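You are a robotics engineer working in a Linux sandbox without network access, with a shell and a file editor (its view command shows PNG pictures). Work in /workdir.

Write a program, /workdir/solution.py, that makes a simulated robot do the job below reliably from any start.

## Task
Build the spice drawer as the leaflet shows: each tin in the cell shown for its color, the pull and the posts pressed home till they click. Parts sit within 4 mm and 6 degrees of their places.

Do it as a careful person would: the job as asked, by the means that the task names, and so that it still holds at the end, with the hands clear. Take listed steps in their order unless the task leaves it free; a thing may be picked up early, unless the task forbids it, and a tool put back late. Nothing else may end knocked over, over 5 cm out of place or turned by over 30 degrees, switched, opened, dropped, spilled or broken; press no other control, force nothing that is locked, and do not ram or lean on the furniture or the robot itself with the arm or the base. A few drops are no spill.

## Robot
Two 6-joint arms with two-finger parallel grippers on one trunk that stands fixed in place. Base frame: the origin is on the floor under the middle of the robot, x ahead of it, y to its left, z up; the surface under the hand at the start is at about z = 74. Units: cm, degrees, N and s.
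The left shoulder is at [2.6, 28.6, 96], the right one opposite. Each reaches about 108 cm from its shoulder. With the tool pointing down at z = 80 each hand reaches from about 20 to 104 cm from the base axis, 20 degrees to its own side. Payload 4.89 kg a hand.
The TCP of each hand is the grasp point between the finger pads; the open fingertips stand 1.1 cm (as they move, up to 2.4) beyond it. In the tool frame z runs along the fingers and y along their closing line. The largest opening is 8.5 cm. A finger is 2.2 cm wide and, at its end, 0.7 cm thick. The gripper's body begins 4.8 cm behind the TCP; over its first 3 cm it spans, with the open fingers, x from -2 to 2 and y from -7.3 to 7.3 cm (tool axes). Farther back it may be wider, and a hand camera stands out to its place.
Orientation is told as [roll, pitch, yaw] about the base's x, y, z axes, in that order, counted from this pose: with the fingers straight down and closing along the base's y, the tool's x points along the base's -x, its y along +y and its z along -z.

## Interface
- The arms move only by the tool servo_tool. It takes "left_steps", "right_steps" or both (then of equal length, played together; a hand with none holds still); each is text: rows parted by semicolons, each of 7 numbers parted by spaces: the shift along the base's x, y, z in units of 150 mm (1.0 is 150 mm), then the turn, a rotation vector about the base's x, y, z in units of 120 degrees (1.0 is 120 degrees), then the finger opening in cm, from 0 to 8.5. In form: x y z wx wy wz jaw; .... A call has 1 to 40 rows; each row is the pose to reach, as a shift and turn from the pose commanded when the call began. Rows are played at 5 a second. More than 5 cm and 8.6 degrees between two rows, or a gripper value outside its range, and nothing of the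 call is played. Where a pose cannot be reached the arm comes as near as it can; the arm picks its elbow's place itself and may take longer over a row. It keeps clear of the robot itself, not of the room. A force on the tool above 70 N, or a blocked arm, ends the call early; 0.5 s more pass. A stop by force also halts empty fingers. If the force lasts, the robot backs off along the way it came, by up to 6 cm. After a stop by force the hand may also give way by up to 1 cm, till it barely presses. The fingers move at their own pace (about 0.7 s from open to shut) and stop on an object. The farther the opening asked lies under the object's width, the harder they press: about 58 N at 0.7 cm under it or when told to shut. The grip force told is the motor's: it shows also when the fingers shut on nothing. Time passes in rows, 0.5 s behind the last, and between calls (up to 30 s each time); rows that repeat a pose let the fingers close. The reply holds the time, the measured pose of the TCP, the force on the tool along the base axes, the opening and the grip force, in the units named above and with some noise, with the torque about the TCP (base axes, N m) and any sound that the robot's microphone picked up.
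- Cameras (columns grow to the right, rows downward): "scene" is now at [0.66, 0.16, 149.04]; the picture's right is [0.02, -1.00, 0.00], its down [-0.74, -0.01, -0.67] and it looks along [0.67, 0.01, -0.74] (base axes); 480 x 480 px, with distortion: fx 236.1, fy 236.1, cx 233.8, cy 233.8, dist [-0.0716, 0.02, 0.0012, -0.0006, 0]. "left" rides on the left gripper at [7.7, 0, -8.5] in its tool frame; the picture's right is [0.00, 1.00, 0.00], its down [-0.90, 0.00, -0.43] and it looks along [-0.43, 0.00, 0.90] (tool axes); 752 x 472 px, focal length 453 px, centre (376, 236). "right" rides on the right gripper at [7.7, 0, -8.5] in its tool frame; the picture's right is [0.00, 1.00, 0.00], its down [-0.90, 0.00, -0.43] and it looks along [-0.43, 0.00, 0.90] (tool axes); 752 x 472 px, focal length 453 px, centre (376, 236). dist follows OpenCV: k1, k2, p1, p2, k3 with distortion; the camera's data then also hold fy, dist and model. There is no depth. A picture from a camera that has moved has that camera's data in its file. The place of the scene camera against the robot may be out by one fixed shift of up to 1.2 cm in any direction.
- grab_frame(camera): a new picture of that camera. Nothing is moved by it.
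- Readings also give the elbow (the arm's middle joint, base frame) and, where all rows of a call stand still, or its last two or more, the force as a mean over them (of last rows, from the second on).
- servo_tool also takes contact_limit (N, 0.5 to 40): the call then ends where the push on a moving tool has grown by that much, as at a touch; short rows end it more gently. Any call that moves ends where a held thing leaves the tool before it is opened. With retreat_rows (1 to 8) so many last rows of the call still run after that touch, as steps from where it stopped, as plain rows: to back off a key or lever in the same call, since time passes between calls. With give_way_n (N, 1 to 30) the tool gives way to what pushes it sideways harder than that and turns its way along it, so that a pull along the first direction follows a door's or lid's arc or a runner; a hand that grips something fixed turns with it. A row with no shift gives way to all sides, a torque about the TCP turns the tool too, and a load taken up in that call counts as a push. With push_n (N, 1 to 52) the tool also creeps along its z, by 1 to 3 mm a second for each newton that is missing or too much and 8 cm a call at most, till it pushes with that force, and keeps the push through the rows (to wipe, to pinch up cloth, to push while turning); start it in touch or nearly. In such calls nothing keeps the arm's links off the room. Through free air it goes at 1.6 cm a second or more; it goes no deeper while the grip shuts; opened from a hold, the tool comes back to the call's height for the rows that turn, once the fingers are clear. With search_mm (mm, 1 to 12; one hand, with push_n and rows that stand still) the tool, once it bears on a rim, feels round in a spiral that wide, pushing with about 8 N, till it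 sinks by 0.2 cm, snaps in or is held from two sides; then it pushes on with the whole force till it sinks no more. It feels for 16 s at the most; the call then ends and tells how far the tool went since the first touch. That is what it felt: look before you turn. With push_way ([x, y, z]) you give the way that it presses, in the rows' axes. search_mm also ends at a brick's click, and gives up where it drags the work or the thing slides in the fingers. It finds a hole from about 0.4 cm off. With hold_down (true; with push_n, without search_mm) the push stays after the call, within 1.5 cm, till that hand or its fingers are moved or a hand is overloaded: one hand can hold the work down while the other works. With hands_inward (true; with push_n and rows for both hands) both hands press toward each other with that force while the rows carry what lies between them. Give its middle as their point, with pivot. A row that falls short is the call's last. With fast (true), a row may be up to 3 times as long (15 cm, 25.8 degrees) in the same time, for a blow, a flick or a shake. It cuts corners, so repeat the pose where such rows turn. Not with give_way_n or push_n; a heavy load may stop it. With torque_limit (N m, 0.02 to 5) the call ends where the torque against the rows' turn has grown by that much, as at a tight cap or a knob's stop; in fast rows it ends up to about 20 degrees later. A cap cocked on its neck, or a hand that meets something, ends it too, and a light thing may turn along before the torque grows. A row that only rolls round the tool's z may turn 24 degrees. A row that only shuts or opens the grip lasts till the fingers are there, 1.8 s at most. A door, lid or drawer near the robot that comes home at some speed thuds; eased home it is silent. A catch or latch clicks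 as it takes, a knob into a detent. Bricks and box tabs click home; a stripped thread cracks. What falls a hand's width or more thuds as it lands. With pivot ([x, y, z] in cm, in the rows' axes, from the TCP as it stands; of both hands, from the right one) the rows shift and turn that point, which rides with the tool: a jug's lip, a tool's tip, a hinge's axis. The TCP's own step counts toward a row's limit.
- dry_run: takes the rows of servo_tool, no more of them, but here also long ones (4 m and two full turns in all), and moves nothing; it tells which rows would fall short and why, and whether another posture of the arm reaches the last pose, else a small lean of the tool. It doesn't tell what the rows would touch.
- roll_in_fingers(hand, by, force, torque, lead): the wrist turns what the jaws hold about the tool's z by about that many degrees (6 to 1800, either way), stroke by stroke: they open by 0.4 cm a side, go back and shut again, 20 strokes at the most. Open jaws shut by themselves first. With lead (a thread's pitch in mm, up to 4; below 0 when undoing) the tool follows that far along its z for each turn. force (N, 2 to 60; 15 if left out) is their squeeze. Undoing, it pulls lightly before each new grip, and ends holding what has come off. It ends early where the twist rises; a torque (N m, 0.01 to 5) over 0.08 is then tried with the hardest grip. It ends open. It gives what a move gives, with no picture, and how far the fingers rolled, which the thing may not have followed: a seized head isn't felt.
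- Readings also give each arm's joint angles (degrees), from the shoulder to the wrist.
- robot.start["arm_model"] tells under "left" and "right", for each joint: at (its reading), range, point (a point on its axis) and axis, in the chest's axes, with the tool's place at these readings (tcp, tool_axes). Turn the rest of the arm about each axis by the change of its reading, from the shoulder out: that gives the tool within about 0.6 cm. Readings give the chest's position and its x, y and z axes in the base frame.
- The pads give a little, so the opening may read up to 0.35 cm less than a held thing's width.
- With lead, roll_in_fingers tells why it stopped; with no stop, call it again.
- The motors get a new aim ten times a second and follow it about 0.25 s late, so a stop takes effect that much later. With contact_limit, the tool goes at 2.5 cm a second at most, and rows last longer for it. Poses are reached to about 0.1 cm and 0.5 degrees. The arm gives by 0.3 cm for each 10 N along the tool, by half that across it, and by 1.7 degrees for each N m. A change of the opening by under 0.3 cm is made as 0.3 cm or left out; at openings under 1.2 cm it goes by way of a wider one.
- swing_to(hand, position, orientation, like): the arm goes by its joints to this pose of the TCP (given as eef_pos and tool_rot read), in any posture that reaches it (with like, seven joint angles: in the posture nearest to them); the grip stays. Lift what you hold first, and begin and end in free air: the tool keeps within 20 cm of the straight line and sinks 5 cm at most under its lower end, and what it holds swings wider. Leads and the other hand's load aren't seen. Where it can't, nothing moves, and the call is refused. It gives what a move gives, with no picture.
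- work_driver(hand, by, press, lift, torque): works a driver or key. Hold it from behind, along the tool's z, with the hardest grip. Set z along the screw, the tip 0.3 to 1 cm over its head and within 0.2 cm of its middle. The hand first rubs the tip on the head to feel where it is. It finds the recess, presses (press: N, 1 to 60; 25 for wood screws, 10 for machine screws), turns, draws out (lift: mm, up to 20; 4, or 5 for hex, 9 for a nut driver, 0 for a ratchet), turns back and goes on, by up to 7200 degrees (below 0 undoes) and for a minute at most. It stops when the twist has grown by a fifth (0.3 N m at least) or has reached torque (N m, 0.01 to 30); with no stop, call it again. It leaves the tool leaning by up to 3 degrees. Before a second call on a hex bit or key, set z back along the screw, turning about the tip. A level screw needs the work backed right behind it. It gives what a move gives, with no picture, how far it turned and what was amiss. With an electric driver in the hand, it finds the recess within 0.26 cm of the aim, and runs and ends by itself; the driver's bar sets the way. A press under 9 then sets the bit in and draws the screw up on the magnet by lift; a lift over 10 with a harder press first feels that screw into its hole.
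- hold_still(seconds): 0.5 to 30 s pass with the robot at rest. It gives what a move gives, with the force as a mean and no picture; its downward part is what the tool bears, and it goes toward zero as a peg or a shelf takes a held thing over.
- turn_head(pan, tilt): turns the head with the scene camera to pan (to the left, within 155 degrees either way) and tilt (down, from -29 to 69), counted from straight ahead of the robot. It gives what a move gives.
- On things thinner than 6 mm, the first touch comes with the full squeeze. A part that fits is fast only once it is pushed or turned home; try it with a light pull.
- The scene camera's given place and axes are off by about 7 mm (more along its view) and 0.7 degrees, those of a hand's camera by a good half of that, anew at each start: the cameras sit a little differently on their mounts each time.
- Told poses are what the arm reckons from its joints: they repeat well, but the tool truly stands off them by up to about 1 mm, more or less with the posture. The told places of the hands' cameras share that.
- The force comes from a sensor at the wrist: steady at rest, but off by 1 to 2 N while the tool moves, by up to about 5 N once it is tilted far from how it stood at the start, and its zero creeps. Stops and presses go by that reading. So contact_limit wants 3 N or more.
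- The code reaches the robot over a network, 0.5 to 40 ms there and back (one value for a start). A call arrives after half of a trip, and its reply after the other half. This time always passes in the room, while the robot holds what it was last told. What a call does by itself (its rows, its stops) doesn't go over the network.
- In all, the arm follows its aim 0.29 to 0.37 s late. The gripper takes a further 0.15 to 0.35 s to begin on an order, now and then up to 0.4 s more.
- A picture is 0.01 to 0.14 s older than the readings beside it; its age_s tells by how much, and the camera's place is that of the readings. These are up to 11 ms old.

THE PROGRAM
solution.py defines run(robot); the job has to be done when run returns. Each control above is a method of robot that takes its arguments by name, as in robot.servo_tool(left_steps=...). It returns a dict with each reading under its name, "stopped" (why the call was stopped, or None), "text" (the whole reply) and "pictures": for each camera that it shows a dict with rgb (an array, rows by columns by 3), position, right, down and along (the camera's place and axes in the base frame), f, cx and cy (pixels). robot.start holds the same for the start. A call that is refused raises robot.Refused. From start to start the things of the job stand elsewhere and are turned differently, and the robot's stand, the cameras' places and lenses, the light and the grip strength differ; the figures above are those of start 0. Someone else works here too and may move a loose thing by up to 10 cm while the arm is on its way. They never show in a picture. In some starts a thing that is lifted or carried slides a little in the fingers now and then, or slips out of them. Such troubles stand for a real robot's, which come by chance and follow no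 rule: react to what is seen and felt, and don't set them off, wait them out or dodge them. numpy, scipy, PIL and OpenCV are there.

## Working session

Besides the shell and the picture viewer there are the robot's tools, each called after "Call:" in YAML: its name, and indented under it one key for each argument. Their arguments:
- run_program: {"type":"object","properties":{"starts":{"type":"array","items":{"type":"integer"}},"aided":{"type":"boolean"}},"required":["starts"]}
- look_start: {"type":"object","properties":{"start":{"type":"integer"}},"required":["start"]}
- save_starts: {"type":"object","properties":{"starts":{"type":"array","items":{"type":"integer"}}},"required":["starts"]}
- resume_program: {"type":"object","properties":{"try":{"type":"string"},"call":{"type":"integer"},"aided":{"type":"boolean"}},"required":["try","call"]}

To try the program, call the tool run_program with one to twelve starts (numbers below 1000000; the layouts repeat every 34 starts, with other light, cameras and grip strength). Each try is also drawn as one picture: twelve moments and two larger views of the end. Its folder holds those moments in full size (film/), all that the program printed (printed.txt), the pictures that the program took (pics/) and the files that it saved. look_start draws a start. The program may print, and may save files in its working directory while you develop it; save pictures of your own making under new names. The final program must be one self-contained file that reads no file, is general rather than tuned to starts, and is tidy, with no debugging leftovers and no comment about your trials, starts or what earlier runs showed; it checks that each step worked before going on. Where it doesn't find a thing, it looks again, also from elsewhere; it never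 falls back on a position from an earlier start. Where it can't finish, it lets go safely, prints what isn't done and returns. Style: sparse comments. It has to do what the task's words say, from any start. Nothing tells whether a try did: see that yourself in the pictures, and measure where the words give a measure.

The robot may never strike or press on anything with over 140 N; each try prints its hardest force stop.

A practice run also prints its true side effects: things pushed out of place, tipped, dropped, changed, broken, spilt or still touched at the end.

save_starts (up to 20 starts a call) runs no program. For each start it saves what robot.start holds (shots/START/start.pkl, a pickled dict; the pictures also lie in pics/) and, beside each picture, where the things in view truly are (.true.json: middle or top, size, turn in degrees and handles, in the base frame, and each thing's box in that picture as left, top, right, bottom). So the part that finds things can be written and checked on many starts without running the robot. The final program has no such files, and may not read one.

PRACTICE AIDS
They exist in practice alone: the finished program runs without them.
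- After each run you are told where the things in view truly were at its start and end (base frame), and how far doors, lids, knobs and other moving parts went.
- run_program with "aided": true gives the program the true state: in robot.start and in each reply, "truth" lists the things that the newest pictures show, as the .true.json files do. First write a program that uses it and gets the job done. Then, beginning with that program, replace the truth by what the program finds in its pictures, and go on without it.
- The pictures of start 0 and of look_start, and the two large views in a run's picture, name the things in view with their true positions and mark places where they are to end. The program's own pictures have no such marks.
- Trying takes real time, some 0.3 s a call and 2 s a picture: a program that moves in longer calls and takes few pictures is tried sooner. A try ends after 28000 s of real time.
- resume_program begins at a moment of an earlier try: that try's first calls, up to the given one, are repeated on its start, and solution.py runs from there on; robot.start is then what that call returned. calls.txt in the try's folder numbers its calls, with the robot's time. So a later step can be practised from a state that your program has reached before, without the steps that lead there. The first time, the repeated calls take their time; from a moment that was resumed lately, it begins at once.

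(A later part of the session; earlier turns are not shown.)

```bash
cd /workdir; sed -n 50,135p src/30_vision.py; cat src/35_hunt.py src/40_arm.py
```

```text
        eye[:3, :3] = self.bias_turn @ eye[:3, :3]
        return eye @ inv(MOUNT)


def finger_blocks(jaw):
    tip, half = fingertip(jaw), jaw / 2
    return [block((-x, x), (s * (half + a), s * (half + b)), (tip - c, tip - d)) for s in (1, -1)
            for x, a, b, c, d in ((1.3, -0.1, 1.1, 2.0, -0.2), (1.3, -0.1, 1.8, 4.5, 0.8), (1.7, 0.0, 4.5, 7.5, 3.0))]


class View:
    """A picture of a hand's camera."""

    def __init__(self, picture, camera, jaw):
        self.camera, self.fingers = camera, finger_blocks(jaw)
        self.hand = camera.hand(picture)
        self.image = cv2.GaussianBlur(picture["rgb"].astype(np.float32), (0, 0), 0.8)
        self.told_focal, self.centre = picture["f"], np.array([picture["cx"], picture["cy"]]) - 0.5
        self.size = np.array(self.image.shape[1::-1])
        self.tone = camera.tone

    @property
    def eye(self):
        return self.hand @ MOUNT @ twist(self.camera.error)

    @property
    def focal(self):
        return self.told_focal * (1 + self.camera.error[6] / 100)

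    def project(self, points):
        seen = apply(inv(self.eye), points)
        return seen[..., :2] / np.maximum(seen[..., 2:], 0.5) * self.focal + self.centre

    def at(self, pixels, image=None):
        grid = pixels.astype(np.float32).reshape(len(pixels), -1, 2)
        values = cv2.remap(self.image if image is None else image, grid, None, cv2.INTER_LINEAR)
        return values.reshape(pixels.shape[:-1] + values.shape[2:])

    def mask(self):
        """1 where the fingers leave the picture free."""
        free = np.pad(np.ones(self.size[::-1] - 12, np.float32), 6)
        for solid in self.fingers:
            corners = solid[:3] + (solid[3:6] + 0.2) * list(itertools.product((1, -1), repeat=3))
            cv2.fillConvexPoly(free, cv2.convexHull(self.project(apply(self.hand, corners)).astype(np.int32)), 0)
        return free

    def shows(self, points, around=()):
        pixels = self.project(points)
        seen = np.all((pixels > 5) & (pixels < self.size - 6), axis=1)
        seen[seen] = ~Solids([(self.hand, self.fingers), *around]).hides(self.eye[:3, 3], points[seen])
        return seen


def pixel_moves(view, T, points, directions):
    """How far a part's points move along these picture directions with its pose and the camera's correction."""
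    relative = inv(view.eye) @ T
    seen = apply(relative, points)
    radial = np.sum(directions * seen[:, :2], axis=1) / seen[:, 2]
    push = np.c_[directions, -radial] * view.focal / seen[:, 2:]
    local = push @ relative[:3, :3]
    return np.c_[local, np.radians(np.cross(points, local)), -push, -np.radians(np.cross(seen, push)), radial * view.focal / 100]


class Edges:
    """A shape's visible edges in a view: how they move with its pose, and the contrast found across them."""

    def __init__(self, view, shape, T, around, reach=np.zeros(6)):
        edges = shape.outline(apply(inv(T), view.eye[:3, 3]))
        ends = view.project(apply(T, edges))
        keep = np.linalg.norm(ends[:, 1] - ends[:, 0], axis=1) > 2
        keep[keep] = view.shows(apply(T, edges[keep].mean(1)), [(T, shape.solids), *around])
        self.points, ends = edges[keep].mean(1), ends[keep]
        along = ends[:, 1] - ends[:, 0]
        normal = along[:, ::-1] * (-1, 1) / np.linalg.norm(along, axis=1, keepdims=True)
        self.moves = pixel_moves(view, T, self.points, normal)[:, :6]
        self.span = int(min(90, 7 + (np.abs(self.moves) @ reach).max(initial=0)))
        self.offsets = np.arange(-self.span, self.span + 0.1, 0.5)
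        self.slope = self.strength = np.zeros((0, len(self.offsets)), np.float32)
        self.pixels = view.project(apply(T, self.points))
        if len(ends):
            spots = ends[:, None, 0] + along[:, None] * np.linspace(0.12, 0.88, 7)[:, None]
            across = np.arange(-self.span - 1, self.span + 1.1, 0.5)[:, None]
            pixels = spots[:, :, None] + normal[:, None, None] * across
            colours = view.at(np.clip(pixels, 0, view.size - 1)).mean(1)
            self.slope = np.linalg.norm(colours[:, 4:] - colours[:, :-4], axis=2)
            sharp = np.maximum(self.slope - cv2.blur(self.slope, (17, 1)), 0)
# ---------------------------------------------------------------- finding a fallen part

@lru_cache(maxsize=None)
def core_and_shell(shape):
    """Points well inside a shape and points just outside it."""
    points = np.random.default_rng(0).uniform(shape.low - 1, shape.high + 1, (20000, 3))
    away = Solids([(np.eye(4), shape.solids)]).distance(points)
    return points[away < -0.1][:50], points[(away > 0.6) & (away < 1)][:70]


class Cloud:
    """A grid over an area: how much its points look like a colour, and how far they are from the known things."""

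    def __init__(self, colour, views, area, half, around, cell=0.4):
        self.cell, self.corner = cell, np.array([-half[0], -half[1], -cell])
        xs, ys, zs = (np.arange(a, b, cell) for a, b in zip(self.corner, (*half, 14)))
        maps = [np.dstack([likeness(v, colour, v.image) ** (0.4 if colour == "gold" else 1), v.mask()]) for v in views]
        self.mean, self.least, self.gap = np.zeros((3, len(xs), len(ys), len(zs)), np.float32)
        for k, z in enumerate(zs):
            grid = apply(area, np.stack(np.broadcast_arrays(xs[:, None], ys, z), -1))
            like, valid = np.moveaxis([v.at(v.project(grid), m) for v, m in zip(views, maps)], -1, 0)
            valid = valid > 0.99
            self.mean[..., k] = (like * valid).sum(0) / (valid.sum(0) + 0.5)
            self.least[..., k] = np.where(valid, like, 1).min(0) * valid.any(0)
            likely = cv2.dilate(self.mean[..., k], np.ones((3, 3), np.uint8)) > 0.15
            self.gap[..., k] = z
            self.gap[..., k][likely] = np.minimum(z, Solids(around).distance(grid[likely]))
        self.mean[self.gap < -0.15] = -1

    def at(self, grid, places, turns, points):
        index = np.rint((places[:, None] + points @ turns.transpose(0, 2, 1) - self.corner) / self.cell).astype(int)
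        return grid[tuple(np.clip(index, 0, np.subtract(grid.shape, 1)).T)]

    def score(self, shape, places, turns):
        """How well the shape fills the colour at these poses of its middle, and rests on something."""
        core, shell = (points - shape.middle for points in core_and_shell(shape))
        afloat = np.maximum(self.at(self.gap, places, turns, core).min(0) - 0.6, 0)
        return (self.at(self.mean, places, turns, core).mean(0) - self.at(self.least, places, turns, shell).mean(0)
                - 0.1 * afloat - 0.02 * places[:, 2])

    def climb(self, shape, level, count):
        """Poses that score well, from many random ones; with level, only those that lie square on a face."""
        random, weights = np.random.default_rng(0), np.maximum(self.mean, 0).ravel().astype(float) ** 3 + 1e-9
        spots = random.choice(len(weights), 20000, p=weights / weights.sum())
        places = self.corner + self.cell * np.transpose(np.unravel_index(spots, self.mean.shape))
        euler = random.uniform(0, 360, (len(places), 3))
        euler[:, 1:] -= level * (euler[:, 1:] % 90)
        turns = Rotation.from_euler("ZYX", euler, degrees=True).as_matrix()
        keep = np.argsort(-self.score(shape, places, turns))[:250]
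        places, turns, size = places[keep], turns[keep], (shape.high - shape.low) / 2
        for spread in np.geomspace(1, 0.06, 25):
            shift, tilt = random.normal(0, spread, (2, 24, len(keep), 3)) * (random.uniform(0, 1, (2, 24, len(keep), 3)) < 0.6)
            shift[0] = tilt[0] = 0
            tilt = tilt[..., :1] * turns[:, 2] * 2 / size.max() if level else tilt * 2 / shape.lever
            places = (places + np.einsum("nij,knj->kni", turns, shift * (0.5 + size / 3))).reshape(-1, 3)
            turns = np.tile(turns, (24, 1, 1)) @ Rotation.from_rotvec(tilt.reshape(-1, 3)).as_matrix()
            scores = self.score(shape, places, turns).reshape(24, -1)
            best = scores.argmax(0) * len(keep) + np.arange(len(keep))
            places, turns = places[best], turns[best]
        return distinct(shape, [np.r_[np.c_[turns[k], places[k] - turns[k] @ shape.middle], [[0, 0, 0, 1]]]
                                for k in np.argsort(-scores.max(0))], count)


def distinct(shape, poses, count):
    """The first of the poses that don't fill nearly the same space as an earlier one."""
    kept = []
    for T in poses:
        points = apply(T, core_and_shell(shape)[0])
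        if len(kept) < count and all(Solids([(P, [shape.bounds])]).distance(points).max() > 0.35 for P in kept):
            kept.append(T)
    return kept


def attitudes(shape, T):
    """A pose and those that fill about the same space the other ways up and round."""
    rolls = (0, 45, 90, 135) if shape is RAIL else (0, 180)
    return [T @ pose(shape.middle, yaw, 0, roll) @ pose(-shape.middle)
            for yaw in (0, 180)[:1 + (shape.period == 360)] for roll in rolls]


def find_fallen(shape, views, area, half, around, likely=()):
    """The best pose of a shape in any attitude, and how well it fits the pictures and rests on something."""
    reach = np.r_[0.8, 0.8, 0.8, np.minimum(np.degrees(0.9 / shape.lever), 20) * (1, 1, bool(shape.period))]
    support, random = Solids(around + [(area, [block((-99, 99), (-99, 99), (-9, 0))])]), np.random.default_rng(0)
    twins = Solids([(P, solids) for P, solids in around if solids is shape.solids])

    def refined(T, scale=1.0):
        points = apply(T, core_and_shell(shape)[0])
        close = [(P, solids) for P, solids in around if gap(P, T)[0] < 32]
        near = sorted(views, key=lambda v: gap(v.eye, T)[0] - 25 * v.shows(points, close).mean())[:3]
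        fit = Fit(shape, T, near, scale * reach, close)
        afloat = support.distance(apply(fit.pose, shape.edges[:, 0])).min()
        points = apply(fit.pose, core_and_shell(shape)[0])
        own = np.mean(twins.distance(points) > 0.1) * min(1, 4.5 * colour_share(shape.colour, points, near, close))
        return fit.match.sum() / (fit.seen + 15) * own / (1 + (afloat / 1.2) ** 2), fit.pose

    cloud, found = Cloud(shape.colour, views, area, half, around), []
    guesses = [area @ T for level in (True, False) for T in cloud.climb(shape, level, 16 if shape is POST else 6)]
    guesses = [T for guess in [*likely, *guesses] for T in attitudes(shape, guess)]
    for count in (6, 4, 3, 2, 1):
        found = sorted(found + [refined(T) for T in guesses], key=lambda f: -f[0])
        best = [T for P in distinct(shape, [T for _, T in found], count) for T in attitudes(shape, P)]
        guesses = best + [T @ twist(random.normal(0, 1, 6) * reach * (1 + shape.lever[2] / 6, 1, 1, 1, 1, 1)) for T in best]
    return max(found[0], refined(found[0][1], 0.3), key=lambda f: f[0])


def squared(shape, T):
    """A found pose set square where it nearly is so, and on the table or in its rest where it is nearly there."""
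    middle, axis = apply(T, shape.middle), T[:3, 2]
    if not shape.period:
        T = pose((0, 0, 0), np.degrees(np.arctan2(axis[1], axis[0])), np.degrees(np.arccos(np.clip(axis[2], -1, 1))))
    k = np.abs(T[2, :3]).argmax()
    turn = np.cross(T[:3, k] * np.sign(T[2, k]), (0, 0, 1))
    flat = np.linalg.norm(turn @ T[:3, :3] * shape.lever) < 0.45
    if flat:
        T = twist(np.r_[0, 0, 0, np.degrees(turn)]) @ T
    if shape is RAIL and T[2, 2] < -0.5:
        T = T @ pose(roll=180)
    height = (shape.high - shape.low)[k] / 2
    levels = TABLE_Z + np.array([height, shape.top - height if T[2, 2] > 0.9 else height])
    if flat and np.abs(levels - middle[2]).min() < 0.4:
        middle[2] = levels[np.abs(levels - middle[2]).argmin()]
    return shifted(T, middle - apply(T, shape.middle))
# ---------------------------------------------------------------- arms

UPPER_ARM, FOREARM, SHOULDER_OUT, WRIST_OUT, WRIST_LINK, HAND_LENGTH = 42.5, 39.2, 13.8, 13.4, 10.0, 24.2
WIDE = 8.5


def fingertip(jaw):
    """How far the fingertips stand beyond the TCP at this opening."""
    return 2.4 - 5.7 * (1 - np.sqrt(1 - ((jaw / 2 - 0.6) / 5.7) ** 2))


@lru_cache(maxsize=None)
def hand_spheres(jaw):
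    """Spheres (x, y, z, radius) that fill the gripper, in the tool frame."""
    tip, half = fingertip(jaw), jaw / 2
    out = []
    for s in (1, -1):
        out += [(x, s * (half + 0.35), tip - z, 0.35) for x in (-0.75, -0.25, 0.25, 0.75)
                for z in (0.35, 0.9, 1.5, 2.2, 3.0)]
        out += [(0, s * (half + 0.8), tip - z, 0.7) for z in (1.3, 2.0, 2.7)]
        out += [(x, s * (half + y), tip - z, 0.8) for x in (-0.6, 0.6)
                for y, z in ((1.0, 4.0), (2.1, 4.2), (3.1, 4.7))]
        knuckle, root = np.array([half + 3.0, tip - 4.8]), np.array([5.4, -7.5])
        for k in (0.25, 0.5, 0.75, 1.0):
            y, z = knuckle + k * (root - knuckle)
            out += [(0, s * y, z, 1.4), (0, s * (y - 2.4), z, 2.0)]
    out += [(0, 0, -z, 4.2) for z in (9.5, 12, 15, 18, 21, 24, 27)]
    out += [(8.2, 0, -9.3, 2.2), (5.5, 0, -10.5, 1.4), (-4.4, 0, -8.0, 1.8), (-4.4, 0, -10.0, 1.8)]
    return np.array(out)


def hand_at(T, jaw):
    hand = hand_spheres(jaw)
    return np.c_[apply(T, hand[:, :3]), hand[:, 3]]


def apart(a, b):
    """The room between two sets of spheres."""
    return (cdist(a[:, :3], b[:, :3]) - a[:, 3:] - b[:, 3]).min(initial=np.inf)


class Arm:
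    def __init__(self, robot, name):
        self.robot, self.name = robot, name
        self.side = 1 if name == "left" else -1
        self.base = np.add(robot.start["chest position"], robot.start["arm_model"][name]["point"][0])
        self.ranges = np.array(robot.start["arm_model"][name]["range"])[[0, 1, 3, 4, 5, 6]]
        self.camera = Camera(robot.start, name)
        self.jaw, self.clicks = WIDE, 0
        self.read(robot.start)

    def read(self, reply):
        roll, pitch, yaw = reply[self.name + "_tool_rot"]
        self.now = tool(reply[self.name + "_eef_pos"], yaw, pitch, roll)
        self.force = np.array(reply[self.name + "_contact_force"])
        self.torque = np.array(reply[self.name + "_wrist_torque"])
        self.width = reply[self.name + "_gripper_width"]
        self.stopped, self.text = reply["stopped"], reply["text"]
        self.clicks += any(line.startswith("heard") and ("snap" in line or "click" in line) for line in self.text.splitlines())

    def posture(self, T):
        """The arm at a tool pose: cm of stretch to spare, the tool's unwrapped yaw and the links as spheres."""
        along = T[:3, 2]
        wrist = T[:3, 3] - HAND_LENGTH * along - self.base
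        radius = np.hypot(wrist[0], wrist[1])
        if radius < WRIST_OUT + 6:
            return None
        heading = np.arctan2(wrist[1], wrist[0]) + self.side * np.arcsin(WRIST_OUT / radius)
        ahead = np.array([np.cos(heading), np.sin(heading), 0])
        left = np.array([-ahead[1], ahead[0], 0])
        link = np.array([-along[2] * left[1], along[2] * left[0], along[0] * left[1] - along[1] * left[0]])
        if np.linalg.norm(link) < 0.3:
            return None
        link /= np.linalg.norm(link)
        end = wrist - WRIST_LINK * link
        stretch = np.hypot(end @ ahead, end[2])
        spare = UPPER_ARM + FOREARM - stretch
        if spare < 0.2 or stretch < 14:
            return None
        elbow = np.arccos((stretch ** 2 - UPPER_ARM ** 2 - FOREARM ** 2) / (2 * UPPER_ARM * FOREARM))
        lift = np.arctan2(end @ ahead, end[2]) - np.arctan2(FOREARM * np.sin(elbow), UPPER_ARM + FOREARM * np.cos(elbow))
        spin = np.arctan2(-T[:3, 1] @ link, -T[:3, 0] @ link)
        joints = np.degrees([-self.side * heading, lift, elbow, lift + elbow + np.arctan2(link[2], link @ ahead),
                             np.arccos(self.side * along @ left), spin])
        if np.any(joints < self.ranges[:, 0] + 1) or np.any(joints > self.ranges[:, 1] - 3):
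            return None
        yaw = angles(T @ DOWN)[0]
        yaw += 360 * round((np.degrees(heading + spin) - yaw) / 360)
        out = self.side * left
        bend = UPPER_ARM * (np.sin(lift) * ahead + np.array([0, 0, np.cos(lift)]))
        fore = end + (WRIST_OUT - 0.7) * out
        links = [(wrist, end - 2 * link, 4.3, 3), (end, fore + 1.7 * out, 4.3, 4), (fore, bend - 0.7 * out, 4.5, 8),
                 (bend + out, bend - (SHOULDER_OUT + 1) * out, 6, 3), (bend - SHOULDER_OUT * out, -SHOULDER_OUT * out, 6, 6)]
        spheres = [(*(self.base + a + (b - a) * k / n), r) for a, b, r, n in links for k in range(n + 1)]
        return spare, yaw, np.array(spheres)

    def spheres(self, T, jaw):
        posture = self.posture(T)
        return np.r_[hand_at(T, jaw), posture[2]] if posture else hand_at(T, jaw)

    def line(self, A, B, step=4.0, turn=7.0):
        """Poses from A to B that turn the way the wrist can."""
        ends = []
        for T in (A, B):
            euler, posture = angles(T @ DOWN), self.posture(T)
            euler[0] = posture[1] if posture else np.nan
            ends.append(np.r_[T[:3, 3], euler])
        a, b = ends
        if np.isnan(a[3] + b[3]):
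            a[3] = angles(A @ DOWN)[0]
            b[3] = a[3] + wrap(angles(B @ DOWN)[0] - a[3])
        d = b - a
        n = max(1, int(np.ceil(max(np.linalg.norm(d[:3]) / step, np.linalg.norm(d[3:]) / turn) - 1e-6)))
        return [tool((a + d * k / n)[:3], *(a + d * k / n)[3:]) for k in range(1, n + 1)]

    def row(self, T):
        turn = Rotation.from_matrix(T[:3, :3] @ self.now[:3, :3].T).as_rotvec(degrees=True)
        return np.r_[T[:3, 3] - self.now[:3, 3], turn]

    def play(self, poses, jaw=None, **options):
        """Plays the poses as rows, in as few calls as may be; tells whether the last one was reached without a stop."""
        self.jaw = self.jaw if jaw is None else jaw
        while poses:
            rows = np.array([self.row(T) for T in poses[:40]])
            steps = np.linalg.norm(np.diff(rows, axis=0, prepend=0).reshape(-1, 2, 3), axis=2)
            n = np.argmax(np.r_[np.any(steps > (4.9, 8.5), axis=1), True])
            if not n:
                poses = [blend(self.now, poses[0], 0.5)] + poses
                continue
            text = "; ".join(" ".join("%.6f" % v for v in (*row[:3] / 15, *row[3:] / 120, self.jaw)) for row in rows[:n])
            try:
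                self.read(self.robot.servo_tool(**{self.name + "_steps": text}, **options))
            except self.robot.Refused as refusal:
                raise Trouble("the %s arm refused a move (%s)" % (self.name, refusal))
            trace(self, poses[n - 1], options)  #dev
            distance, angle = gap(self.now, poses[n - 1])
            if self.stopped or distance > 0.6 or angle > 2.5:
                return False
            poses = poses[n:]
        return True

    def move(self, T, jaw=None, step=4.0, rest=0, **options):
        return self.play(self.line(self.now, T, step) + [T] * rest, jaw, **options)

    def grip(self, jaw):
        self.play([self.now] * 4, jaw)

    def look(self):
        view = View(self.robot.grab_frame(camera=self.name)["pictures"][self.name], self.camera, max(0.0, self.width))
        note_view(view)  #dev
        return view

    def nudge(self, *shifts):
        """Goes through these shifts from the pose last commanded; gives the force and torque at rest."""
        self.play([shifted(self.now, by) for by in shifts + shifts[-1:] * 2])
        return np.r_[self.force, self.torque]

    def settle(self, goal):
        """Moves to the goal as nearly as the arm's steps of 0.1 cm and 0.5 degrees allow."""
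        unit = np.repeat([0.1, 0.5], 3)
        for _ in range(3):
            wanted = np.r_[goal[:3, 3] - self.now[:3, 3], untwist(goal @ inv(self.now))[3:]]
            if np.all(np.abs(wanted) < 0.62 * unit):
                return
            turned = twist(np.rint(wanted / unit) * unit) @ shifted(self.now, -self.now[:3, 3])
            self.move(shifted(turned, self.now[:3, 3]), step=1, rest=1)

    def lower(self, z, limit, step=0.3):
        """Goes straight down to this height or to a touch; tells whether it got there."""
        end = raised(self.now, z - self.now[2, 3])
        return self.play(self.line(self.now, end, step), contact_limit=limit)

    def press(self, most, free, travel=0.5):
        """Pushes down in steps until a click, this force or the end of the travel, and comes up out of the push.

        Gives the height at which the tool then stands.
        """
        clicks, floor = self.clicks, self.now[2, 3] - travel
        for _ in range(9):
            push = self.force[2] - free[2]
            if self.clicks > clicks or push > most - 2 or self.now[2, 3] < floor:
                break
            self.nudge(np.array([0, 0, -np.clip((most - push) / 25, 0.1, 0.45)]))
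            note("  press", round(self.now[2, 3] - floor - travel, 2), self.force - free, self.clicks - clicks)  #dev
        for _ in range(6):
            push = self.force[2] - free[2]
            if push < 4:
                break
            self.nudge(np.array([0, 0, max(0.1, push / 30)]))
        return self.now[2, 3]
```

```bash
cd /workdir; cat src/50_plan.py src/60_bench.py
```

```text
# ---------------------------------------------------------------- planning

CARRY_Z = 88.0
LOOK_TILTS = [(pitch, roll) for pitch in (20, 10, 0, -12, -25, -40) for roll in (0, -12, 12, -25, 25, -38, 38)]


class Planner:
    """Judges poses of one arm, with the points of what it holds (tool frame), and finds ways between them."""

    def __init__(self, arm, other, walls, things, load=np.zeros((0, 3))):
        self.arm, self.walls, self.things = arm, Solids(walls), Solids(things)
        self.load = np.c_[load, np.zeros(len(load))]
        self.other = np.zeros((0, 4)) if other is None else other.spheres(other.now, round(max(other.width, 0), 1))

    def room(self, T, jaw):
        """The room left to walls and the other arm, and that to loose things."""
        posture = self.arm.posture(T)
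        if posture is None:
            return -np.inf, -np.inf
        spare, _, links = posture
        hand = np.r_[hand_spheres(jaw), self.load]
        body = np.r_[np.c_[apply(T, hand[:, :3]), hand[:, 3]], links]
        points, radii = body[:, :3], body[:, 3]
        fixed = min(spare - 1.0, (self.walls.distance(points) - radii).min(), apart(body, self.other) - 4)
        slack = np.where(radii > 1.5, 0.6, 0)
        return fixed, (self.things.distance(points) - radii - slack).min()

    def free(self, T, jaw, margin=0.0):
        fixed, loose = self.room(T, jaw)
        return fixed >= 0 and loose >= margin

    def through(self, start, stops, jaw, least):
        path, at = [], start
        for stop in stops:
            if max(gap(at, stop)) > 0.05:
                path += self.arm.line(at, stop, 4.6, 8.0)
            at = stop
        for before, T in zip([start] + path, path):
            for k in (0.5, 1):
                if np.any(np.less(self.room(blend(before, T, k), jaw), least)):
                    return None
        return path or [at]

    def lowest(self, T, jaw):
        hand = np.r_[hand_spheres(jaw), self.load]
        return np.min(apply(T, hand[:, :3])[:, 2] - hand[:, 3])

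    def route(self, start, goal, jaw, tries=200):
        """Poses from the start to the goal, over the top of all loose things where the arm reaches, or None."""
        ends = np.array([self.room(start, jaw), self.room(goal, jaw)])
        if ends[1, 0] < -0.3:
            return None
        if not np.isfinite(ends[0, 0]):
            return self.arm.line(start, goal)
        least = np.minimum(ends.min(0) - 0.15, (0, 2))
        lifts = [max(0, CARRY_Z - self.lowest(T, jaw)) for T in (start, goal)]
        near = gap(start, goal)[0] < 8 and gap(start, goal)[1] < 25
        plans = [[]] * int(near) + [[raised(start, lifts[0] * k + more), raised(goal, lifts[1] * k + more)]
                               for k, more in ((1, 0), (1, 4), (0.5, 0), (1, 9))]
        random = np.random.default_rng(0)
        yaws = sorted(self.arm.posture(T)[1] for T in (start, goal))
        for k in range(tries):
            heading, reach = np.radians(random.uniform(-15, 70)) * -self.arm.side, random.uniform(45, 78)
            place = self.arm.base + reach * np.array([np.cos(heading), np.sin(heading), 0])
            if k % 3 < 2:
                place = (place + start[:3, 3] + goal[:3, 3]) / 3
            middle = tool((*place[:2], 90), random.uniform(yaws[0] - 15, yaws[1] + 15))
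            middle = raised(middle, CARRY_Z - self.lowest(middle, jaw) + random.uniform(0, 3 + k / 15))
            up, down = (raised(T, lift * random.uniform(0, 1) ** 0.5) for T, lift in zip((start, goal), lifts))
            plans.append([up, middle, down])
        for stops in plans:
            path = all(self.arm.posture(T) for T in stops) and self.through(start, stops + [goal], jaw, least)
            if path:
                return path
        return None

    def viewpoints(self, target, distance, yaw, sight=None, spread=(0, -25, 25, -55, 55, -90, 90, -130, 130)):
        """Free tool poses that aim the camera at the target, the best first; sight is the way to look along."""
        sight = (0, 0, -1) if sight is None else sight
        choices = []
        for turn, (pitch, roll) in itertools.product(spread, LOOK_TILTS):
            T = tool((0, 0, 0), yaw + turn, pitch, roll)
            eye = T @ MOUNT
            off = np.degrees(np.arccos(np.clip(eye[:3, 2] @ sight, -1, 1)))
            cost = off + 0.3 * abs(turn) + 0.5 * abs(pitch) + 0.3 * abs(roll)
            choices.append((cost, shifted(T, target - distance * eye[:3, 2] - eye[:3, 3])))
        return (T for _, T in sorted(choices, key=lambda c: c[0]) if self.free(T, WIDE, 2.5))


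class Handling:
    """How a kind of part is taken and put in.

    width: between the pads. depth: of the fingertips under its top. entry: how far above its seat it first meets
    the drawer. lift: how deep it stands in its rest. offsets: of the grip along it, with their costs.
    gaps: beside each finger. drops: how far above its seat it may be let go.
    """

    def __init__(self, width, depth, entry, lift, offsets, leans, turns, gaps=(0.8, 0.5), drops=(0,), click=False):
        self.width, self.depth, self.entry, self.lift, self.offsets = width, depth, entry, lift, offsets
        self.leans, self.turns, self.gaps, self.drops, self.click = leans, turns, gaps, drops, click


@lru_cache(maxsize=None)
def top_grips(shape):
    """Tool poses in an upright part's frame with their costs and the width between the pads, the cheapest first."""
    how = HANDLING[shape]
    grips = [(cost + abs(lean) * (0.12 if lean > 0 else 0.16),
              pose(yaw=yaw) @ tool((offset, 0, 1.0 - how.depth), 0, lean) @ pose((0, 0, 1.0 - fingertip(how.width))), how.width)
             for offset, cost in how.offsets for lean in how.leans for yaw in range(0, 360, shape.period and 180 or 15)]
    return sorted(grips, key=lambda g: g[0])


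@lru_cache(maxsize=None)
def any_grips(shape):
    """The like for a part that may lie any way up."""
    size, grips = shape.high - shape.low, []
    if shape.period:
        pinches = [(pose(shape.middle), *size), (pose(shape.middle, roll=90), *size[[0, 2, 1]])]
    else:
        pinches = [(pose(shape.middle, pitch=90), 3.6 if shape is POST else size[2], *size[:2]),
                   (pose(shape.middle, pitch=90) @ pose(yaw=90), 1.4, size[2], size[0])]
    if shape is PULL:
        pinches.append((pose(shape.middle, roll=-26), size[0], np.hypot(*size[1:]), 1.6))
    for (frame, length, width, height), lean in itertools.product(pinches, range(-45, 46, 15)):
        half, end = height / 2, length / 2 - (0.6 if lean else 0.1) - length / 20 * bool(shape.period)
        depths = (half + 0.5, half - 0.08, half - 0.25) if half < 2 else (2.5 - half if shape.period else 1.4,)
        for offset, side, yaw, (k, depth) in itertools.product(np.linspace(-end, end, 9), (0, 180), (0, 180), enumerate(depths)):
            tips = frame @ pose(roll=side) @ tool((offset, 0, -depth), yaw, lean)
            grips.append((3 + 0.2 * abs(offset) + 0.04 * abs(lean) + 0.5 * k, tips @ pose((1.1 * np.sign(lean), 0, -fingertip(width))), width))
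    return sorted((g for g in grips if g[2] < 8), key=lambda g: g[0])


def hooks(jaw):
    """Tool poses with the sides of the fingers against an edge along x, to draw it towards -y."""
    for lean in (30, 20, 40, 48, 55, -20, -30):
        way = np.sign(lean)
        yield tool((0, 0, 0), -90 * way, lean) @ pose((1.1 * way, 0, 0.9 - fingertip(jaw)))


def presses():
    """Tool poses in a part's frame with a shut fingertip on the middle of its top."""
    for lean, yaw in itertools.product((0, 12, 24), range(0, 360, 30)):
        yield tool((0, 0, 0), yaw, lean) @ pose((0.9 * bool(lean), 0.3, -fingertip(0)))


ANY_TURN = tuple(range(0, 360, 15))
HANDLING = {
    LONG: Handling(0.6, 2.5, 5.4, 1.8, ((0, 0), (2.5, 0.7), (5, 1.5), (8.3, 3), (10, 4), (11.7, 6)),
                   (0, 8, 15, 22, 30, 38, 46, 54), (0, 180), drops=(0, 1, 2)),
    SHORT: Handling(0.6, 2.4, 5.4, 1.8, ((-5.5, 0), (0, 1.5), (5.8, 2.5)), (0, 10, -10, 20, -20, 30, 40), (0, 180)),
    FRONT: Handling(1.8, 3.4, 5.1, 2.0, ((0, 0), (-5, 3), (5, 3)), (0, 10, -10, 20, -20, 30), (0,)),
    PULL: Handling(3.8, 1.25, 1.7, 0.3, ((0, 0), (2, 2)), (0, 10, -10, 20, -20, 30, 40), (0,), gaps=(1.0, 0.6), click=True),
    POST: Handling(1.4, 3.3, 1.4, 1.2, ((0, 0),), (0, 8, -8, 16, -16, 24, -24, 32, -32), ANY_TURN, gaps=(0.7, 0.45), click=True),
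    RAIL: Handling(1.4, 1.3, 1.2, 0.4, ((-4.4, 0), (0, 2), (4.4, 4)), (0, 10, -10, 20, -20, 30), (0, 180), gaps=(0.6, 0.4)),
    **{tin: Handling(5.6, 1.9, 5.4, 0.3, ((0, 0),), (0, 10, -10, 20, -20, 30, -30, 40), ANY_TURN, gaps=(1.1, 0.6), drops=(0, 0.6))
       for tin in TINS.values()}}
# ---------------------------------------------------------------- what stands where

STOCK = {FRONT: 1, **{tin: 1 for tin in TINS.values()}, SHORT: 3, LONG: 2, POST: 4, RAIL: 2, PULL: 1}
NO_LOAD = np.zeros((0, 3))
WHOLE_TABLE = (38, 62)


class Thing:
    """home is its place in its rest or on the table, seat its pose in the box's frame once it is fitted.

    misses counts how often it was not found where it was thought to be.
    """

    def __init__(self, shape, T):
        self.shape, self.pose, self.home, self.seat, self.misses = shape, T, T, None, 0

    @property
    def at_home(self):
        return self.pose is self.home

    @property
    def upright(self):
        return self.pose[2, 2] > 0.9999

    def correct(self, T):
        self.home, self.pose = T if self.at_home else self.home, T

    @property
    def rest(self):
        return self.home, RESTS.get(self.shape, [])


def turned_like(T, old):
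    """Of a pose and its half turn, the one nearer to an earlier pose."""
    return T if T[:3, 0] @ old[:3, 0] > 0 else T @ pose(yaw=180)


class Bench:
    """Knows the table and the things on it, and gets the arms about."""

    def __init__(self, robot):
        self.arms = [Arm(robot, "right"), Arm(robot, "left")]
        self.table = find_table(robot.start["pictures"]["scene"])
        self.things, self.views, self.table_doubt = [], [], 4.0
        self.box = self.leaflet = self.plan = self.busy = None

    def other(self, arm):
        return self.arms[arm is self.arms[0]]

    def stock(self, shape):
        return [t for t in self.things if t.shape is shape and t.seat is None]

    def seated(self, shape):
        return [t for t in self.things if t.shape is shape and t.seat is not None]

    def placed(self, *skip):
        return [(t.pose, t.shape.solids) for t in self.things if t not in skip]

    def around(self, *skip):
        return self.placed(*skip) + [t.rest for t in self.things]

    def stand(self):
        """The leaflet with its stand, or the whole strip that it may be in."""
        leaflet, half = (self.table @ pose((6, 0, 0)), 40) if self.leaflet is None else (self.leaflet, 22)
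        return leaflet @ pose(pitch=30), [block((-0.7, 5), (-half, half), (0, 30.5))]

    def planner(self, arm, skip=(), load=NO_LOAD, alone=False):
        room = TABLE.solids + [block((-150, 60), (self.table_doubt - 61.9, -90), (-74, 150)), block((36, 70), (-90, 150), (-74, 150))]
        walls = [(self.table, room), self.stand(), (np.eye(4), [block((-10, 21), (-57, 57), (0, 81))])]
        things = self.placed(*skip) + [t.rest for t in self.things if not (t in skip and t.at_home and len(load))]
        if self.plan is None:
            things.append((self.table, [block((-35, 35), (-60, 60), (0, 13))]))
        return Planner(arm, None if alone else self.other(arm), walls, things, load)

    def set_box(self, T):
        self.box.pose = BOX.standing(T)
        for thing in self.things:
            if thing.seat is not None:
                thing.pose = self.box.pose @ thing.seat

    # ---- getting about

    def go(self, arm, goals, planner, jaw=WIDE, holding=False):
        """Takes the arm to the first of the goals that it finds a way to."""
        for goal in itertools.islice(goals, 4):
            path = planner.route(arm.now, goal, jaw if holding else max(jaw, arm.width))
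            if path:
                if arm.play(path + [goal], None if holding else jaw):
                    return True
                if arm.stopped and not holding:
                    self.table_doubt += 1.0
                    raise Trouble("the %s arm met something" % arm.name)
                return False
        return False

    def park(self, arm):
        planner = self.planner(arm)
        goals = (tool((x, arm.side * y, 106), arm.side * yaw)
                 for x, y in ((40, 42), (44, 34), (44, 24)) for yaw in (0, -30, 30, -60, 60))
        return self.go(arm, (T for T in goals if planner.free(T, WIDE, 2)), planner)

    def use(self, arm):
        """Sends the other arm out of the way."""
        if self.busy is not arm:
            self.park(self.other(arm))
        self.busy = arm

    def nearest_arms(self, point):
        return sorted(self.arms, key=lambda a: np.linalg.norm(point[:2] - a.base[:2]) - 8 * (a is self.busy))

    def view_of(self, arm, target, distance, yaw=None, **options):
        self.use(arm)
        planner = self.planner(arm)
        yaw = angles(self.table)[0] if yaw is None else yaw
        return arm.look() if self.go(arm, planner.viewpoints(target, distance, yaw, **options), planner) else None

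    # ---- looking

    def survey(self, shift=0.0):
        spots = [apply(self.table, (x + shift / 2, y + shift, 2)) for x, y in
                 ((-14, -42), (10, -42), (10, -14), (-14, -14), (-14, 14), (10, 14), (10, 42), (-14, 42))]
        for spot in spots:
            for arm in self.arms if spot[1] < 0 else self.arms[::-1]:
                view = self.view_of(arm, spot, 42)
                if view:
                    view.tone = table_tone(view, self.table)
                    self.views.append(view)
                    break
        for arm in self.arms:
            arm.camera.tone = np.median([v.tone for v in self.views if v.camera is arm.camera] or [v.tone for v in self.views], axis=0)

    def find_all(self, shape, count, others):
        for enough, shift in ((0.7, 7), (0.6, -7), (0.45, None)):
            poses = find(shape, count, self.views, self.table, WHOLE_TABLE, others, enough)
            if len(poses) == count:
                return poses
            if shift:
                self.survey(shift)
        raise Trouble("the %s was not found" % shape.name)

    def calibrate(self, arm, around):
        """Corrects the arm's camera on the box; gives the close views."""
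        centre, close = self.box.pose[:3, 3], []
        heading = np.degrees(np.arctan2(*(centre - arm.base)[1::-1]))
        for turn, distance in ((110, 30), (40, 26), (-40, 34), (-110, 30))[::arm.side]:
            close.append(self.view_of(arm, centre, distance, heading + turn, spread=(0, -15, 15, -30, 30, -50, 50)))
        close = [v for v in close if v]
        for views in (close + [v for v in self.views if v.camera is arm.camera], close):
            box, used = calibrate(arm.camera, self.box.pose, views, around)
            if len([v for v in close if v in used]) >= min(3, max(len(close), 1)):
                self.box.pose = box
                note("calibrated", arm.name, arm.camera.error, len(used), box[:3, 3], angles(box))  #dev
                return close
            arm.camera.error = np.zeros(7)
            found = find(BOX, 1, close[-2:], self.box.pose, (14, 14), [])
            self.box.pose = found[0] if found else self.box.pose
        return []

    def turn_right_way(self, thing, views):
        """Settles which way round a part stands, with more looks from its sides where that isn't plain."""
        for side in (30, 210, 120, 300, 70, 250, None):
            around = self.around(thing)
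            T, margin = which_way(thing.shape, thing.pose, views, around)
            thing.correct(T)
            note("which way", thing.shape.name, angles(thing.pose)[0], margin)  #dev
            if margin > 9 or side is None:
                return
            arm, yaw = self.nearest_arms(thing.pose[:3, 3])[0], np.degrees(np.arctan2(thing.pose[1, 3], thing.pose[0, 3])) + side - 60
            view = self.view_of(arm, thing.pose[:3, 3] - (0, 0, 2), 27, yaw, sight=apply(pose(yaw=yaw), (0.64, 0, -0.77)))
            if view:
                views = views + [view]
                thing.correct(Fit(thing.shape, thing.pose, [view], (0.7, 0.7, 0, 0, 0, 2), around).pose)

    def read_leaflet(self):
        ahead = self.table[:3, :3] @ (0.82, 0, -0.57)
        views = [v for v in self.views if abs(apply(inv(self.table), v.hand[:3, 3])[1]) < 25]
        for y, distance in ((-4, 36), (-12, 32), (4, 32), (-18, 38), (12, 38)):
            target = apply(self.table, (16, y, 7)) if self.leaflet is None else apply(self.leaflet, on_sheet(10.5 + y / 4, 6))
            view = self.view_of(self.nearest_arms(target)[0], target, distance, sight=ahead)
            if view:
                views.append(view)
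                self.leaflet = find_leaflet(views, self.table, self.placed())
                plan = self.leaflet is not None and read_plan(view, self.leaflet)
                if plan:
                    return plan
        raise Trouble("the leaflet could not be read")

    def look_round(self):
        self.survey()
        self.box = Thing(BOX, self.find_all(BOX, 1, [])[0])
        front = find(FRONT, 1, self.views, self.table, WHOLE_TABLE, [])
        close = []
        for arm in sorted(self.arms, key=lambda a: a is not self.busy):
            around = [(T, FRONT.solids) for T in front]
            close += self.calibrate(arm, around) or self.calibrate(arm, around)
        self.things = [self.box]
        for shape, count in STOCK.items():
            if shape is POST:
                rack = Thing(POST_RACK, self.find_all(POST_RACK, 1, self.things)[0])
                self.things += [rack] + [Thing(POST, rack.pose @ pose((x, 0, 4.8))) for x in (-6.3, -2.1, 2.1, 6.3)]
            else:
                self.things += [Thing(shape, T) for T in self.find_all(shape, count, self.things)]
        fit = Fit(TABLE, self.table, self.views, (4.5, 4.5, 0, 0, 0, 2.5), self.placed())
        note("table q %.2f n %d" % (fit.quality, fit.seen), fit.pose[:2, 3], angles(fit.pose)[0].round(1), untwist(inv(self.table) @ fit.pose), fit.doubt)  #dev
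        if fit.quality > 0.3:
            self.table, self.table_doubt = fit.pose, self.table_doubt - 4
        for t in self.things: note(t.shape.name, t.pose[:3, 3], angles(t.pose)[0].round(1))  #dev
        self.plan = self.read_leaflet()
        note(self.plan, "leaflet", untwist(inv(self.table) @ self.leaflet))  #dev
        self.turn_right_way(self.box, close)
        for shape in (FRONT, PULL):
            self.turn_right_way(self.stock(shape)[0], self.views + close)
        pickle.dump((self.table, self.leaflet, [(t.shape.name, t.pose) for t in self.things]), open("bench.pkl", "wb"))  #dev

    def look_again(self, shape):
        """Finds the box and the loose parts of this shape anew."""
        self.views = []
        self.survey()
        inside = [t for t in self.things if t.seat is not None]
        fit = Fit(BOX, self.box.pose, self.views, (0.5, 0.5, 0, 0, 0, 1), self.placed(self.box))
        note("box again q %.2f" % fit.quality, untwist(inv(self.box.pose) @ fit.pose))  #dev
        if fit.quality < 0.4:
            others = [t for t in self.things if t not in inside + [self.box]]
            self.set_box(turned_like(self.find_all(BOX, 1, others)[0], self.box.pose))
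        standing = [t for t in self.stock(shape) if t.at_home and t.misses < 2]
        others = [t for t in self.things if t.shape is not shape or t in inside]
        if shape is POST:
            rack = self.stock(POST_RACK)[0]
            others.remove(rack)
            T = turned_like(self.find_all(POST_RACK, 1, others)[0], rack.pose)
            self.move_stock(POST, T @ inv(rack.pose))
            rack.correct(T)
        elif standing:
            poses = find(shape, len(self.stock(shape)), self.views, self.table, WHOLE_TABLE, others)
            costs = [[gap(part.pose, T)[0] for T in poses] for part in standing]
            pairs = [(standing[i], poses[j]) for i, j in zip(*linear_sum_assignment(costs))]
            standing = [part for part, _ in pairs]
            for part, T in pairs:
                note("again", shape.name, untwist(inv(part.pose) @ turned_like(T, part.pose)))  #dev
                part.correct(turned_like(T, part.pose))
        for part in self.stock(shape):
            if part not in standing:
                self.hunt(part)

    def views_round(self, point, heading):
        """Close views of a point from three sides."""
        views = []
        for yaw in np.degrees(np.arctan2(point[1], point[0])) + heading + np.array([0, 120, 240]):
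            sight = apply(pose(yaw=yaw), (0.5, 0, -0.87))
            for arm in self.nearest_arms(point):
                view = self.view_of(arm, point, 33, sight=sight)
                if view:
                    views.append(view)
                    break
        return views

    def hunt(self, part):
        """Finds a part that may lie anywhere in any attitude, beginning where it was last known."""
        shape, around = part.shape, self.around(part) + [self.stand()]
        table = raised(self.table, TABLE_Z - self.table[2, 3])
        likely, views, best = [part.pose, part.home], [], (0, None)
        for attempt in range(5):
            place = np.r_[apply(likely[0], shape.middle)[:2], TABLE_Z]
            views = self.views_round(place + (0, 0, 2), 40 * attempt) + views[:3]
            area = shifted(table, place - table[:3, 3])
            quality, T = find_fallen(shape, views + self.views, area, [20 + shape.high[0] / 2] * 2, around, likely)
            off = np.linalg.norm(apply(T, shape.middle)[:2] - place[:2])
            note("hunt", shape.name, [v.number for v in views[:3]], "q %.2f off %.1f" % (quality, off), apply(T, shape.middle), T[2, :3])  #dev
            best = max(best, (quality * (off < 12), T), key=lambda found: found[0])
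            if best[0] > 0.52 - 0.05 * attempt:
                return self.set_found(part, best[1], views)
            if quality < 0.4 and attempt % 2:
                self.survey(7 * (attempt - 2))
                T = find_fallen(shape, self.views, table, WHOLE_TABLE, around)[1]
            likely = [T] + likely
        raise Trouble("the %s was not found" % shape.name)

    def set_found(self, part, T, views):
        shape = part.shape
        if shape in (LONG, SHORT):
            T, margin = which_way(shape, T, views, self.around(part))
            note("which way up", round(margin, 1))  #dev
        part.pose = T = squared(shape, T)
        note("found", shape.name, apply(T, shape.middle), angles(T))  #dev
        if part.upright and abs(T[2, 3] - TABLE_Z - shape.top) < 0.01 and (shape not in RESTS or gap(T, part.home)[0] < 6):
            part.home = T
        if part.upright and shape.period == 360:
            self.turn_right_way(part, views)

    def move_stock(self, shape, change):
        for thing in self.things:
            if thing.shape is shape:
                at_home, thing.home = thing.at_home, change @ thing.home
                thing.pose = thing.home if at_home else thing.pose

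    def sight(self, part, view):
        """Corrects an upright part's pose by a close view, or tells that it isn't there."""
        fit = Fit(part.shape, part.pose, [view], (0.45, 0.45, 0, 0, 0, 1.5 * bool(part.shape.period)), self.around(part))
        note("sight", part.shape.name, view.number, "q %.2f n %d" % (fit.quality, fit.seen), untwist(inv(part.pose) @ fit.pose)[[0, 1, 5]])  #dev
        if fit.seen >= 15:
            if fit.quality < 0.27:
                part.misses += 1
                raise Trouble("the %s is not where it was" % part.shape.name)
            part.correct(fit.pose)
```

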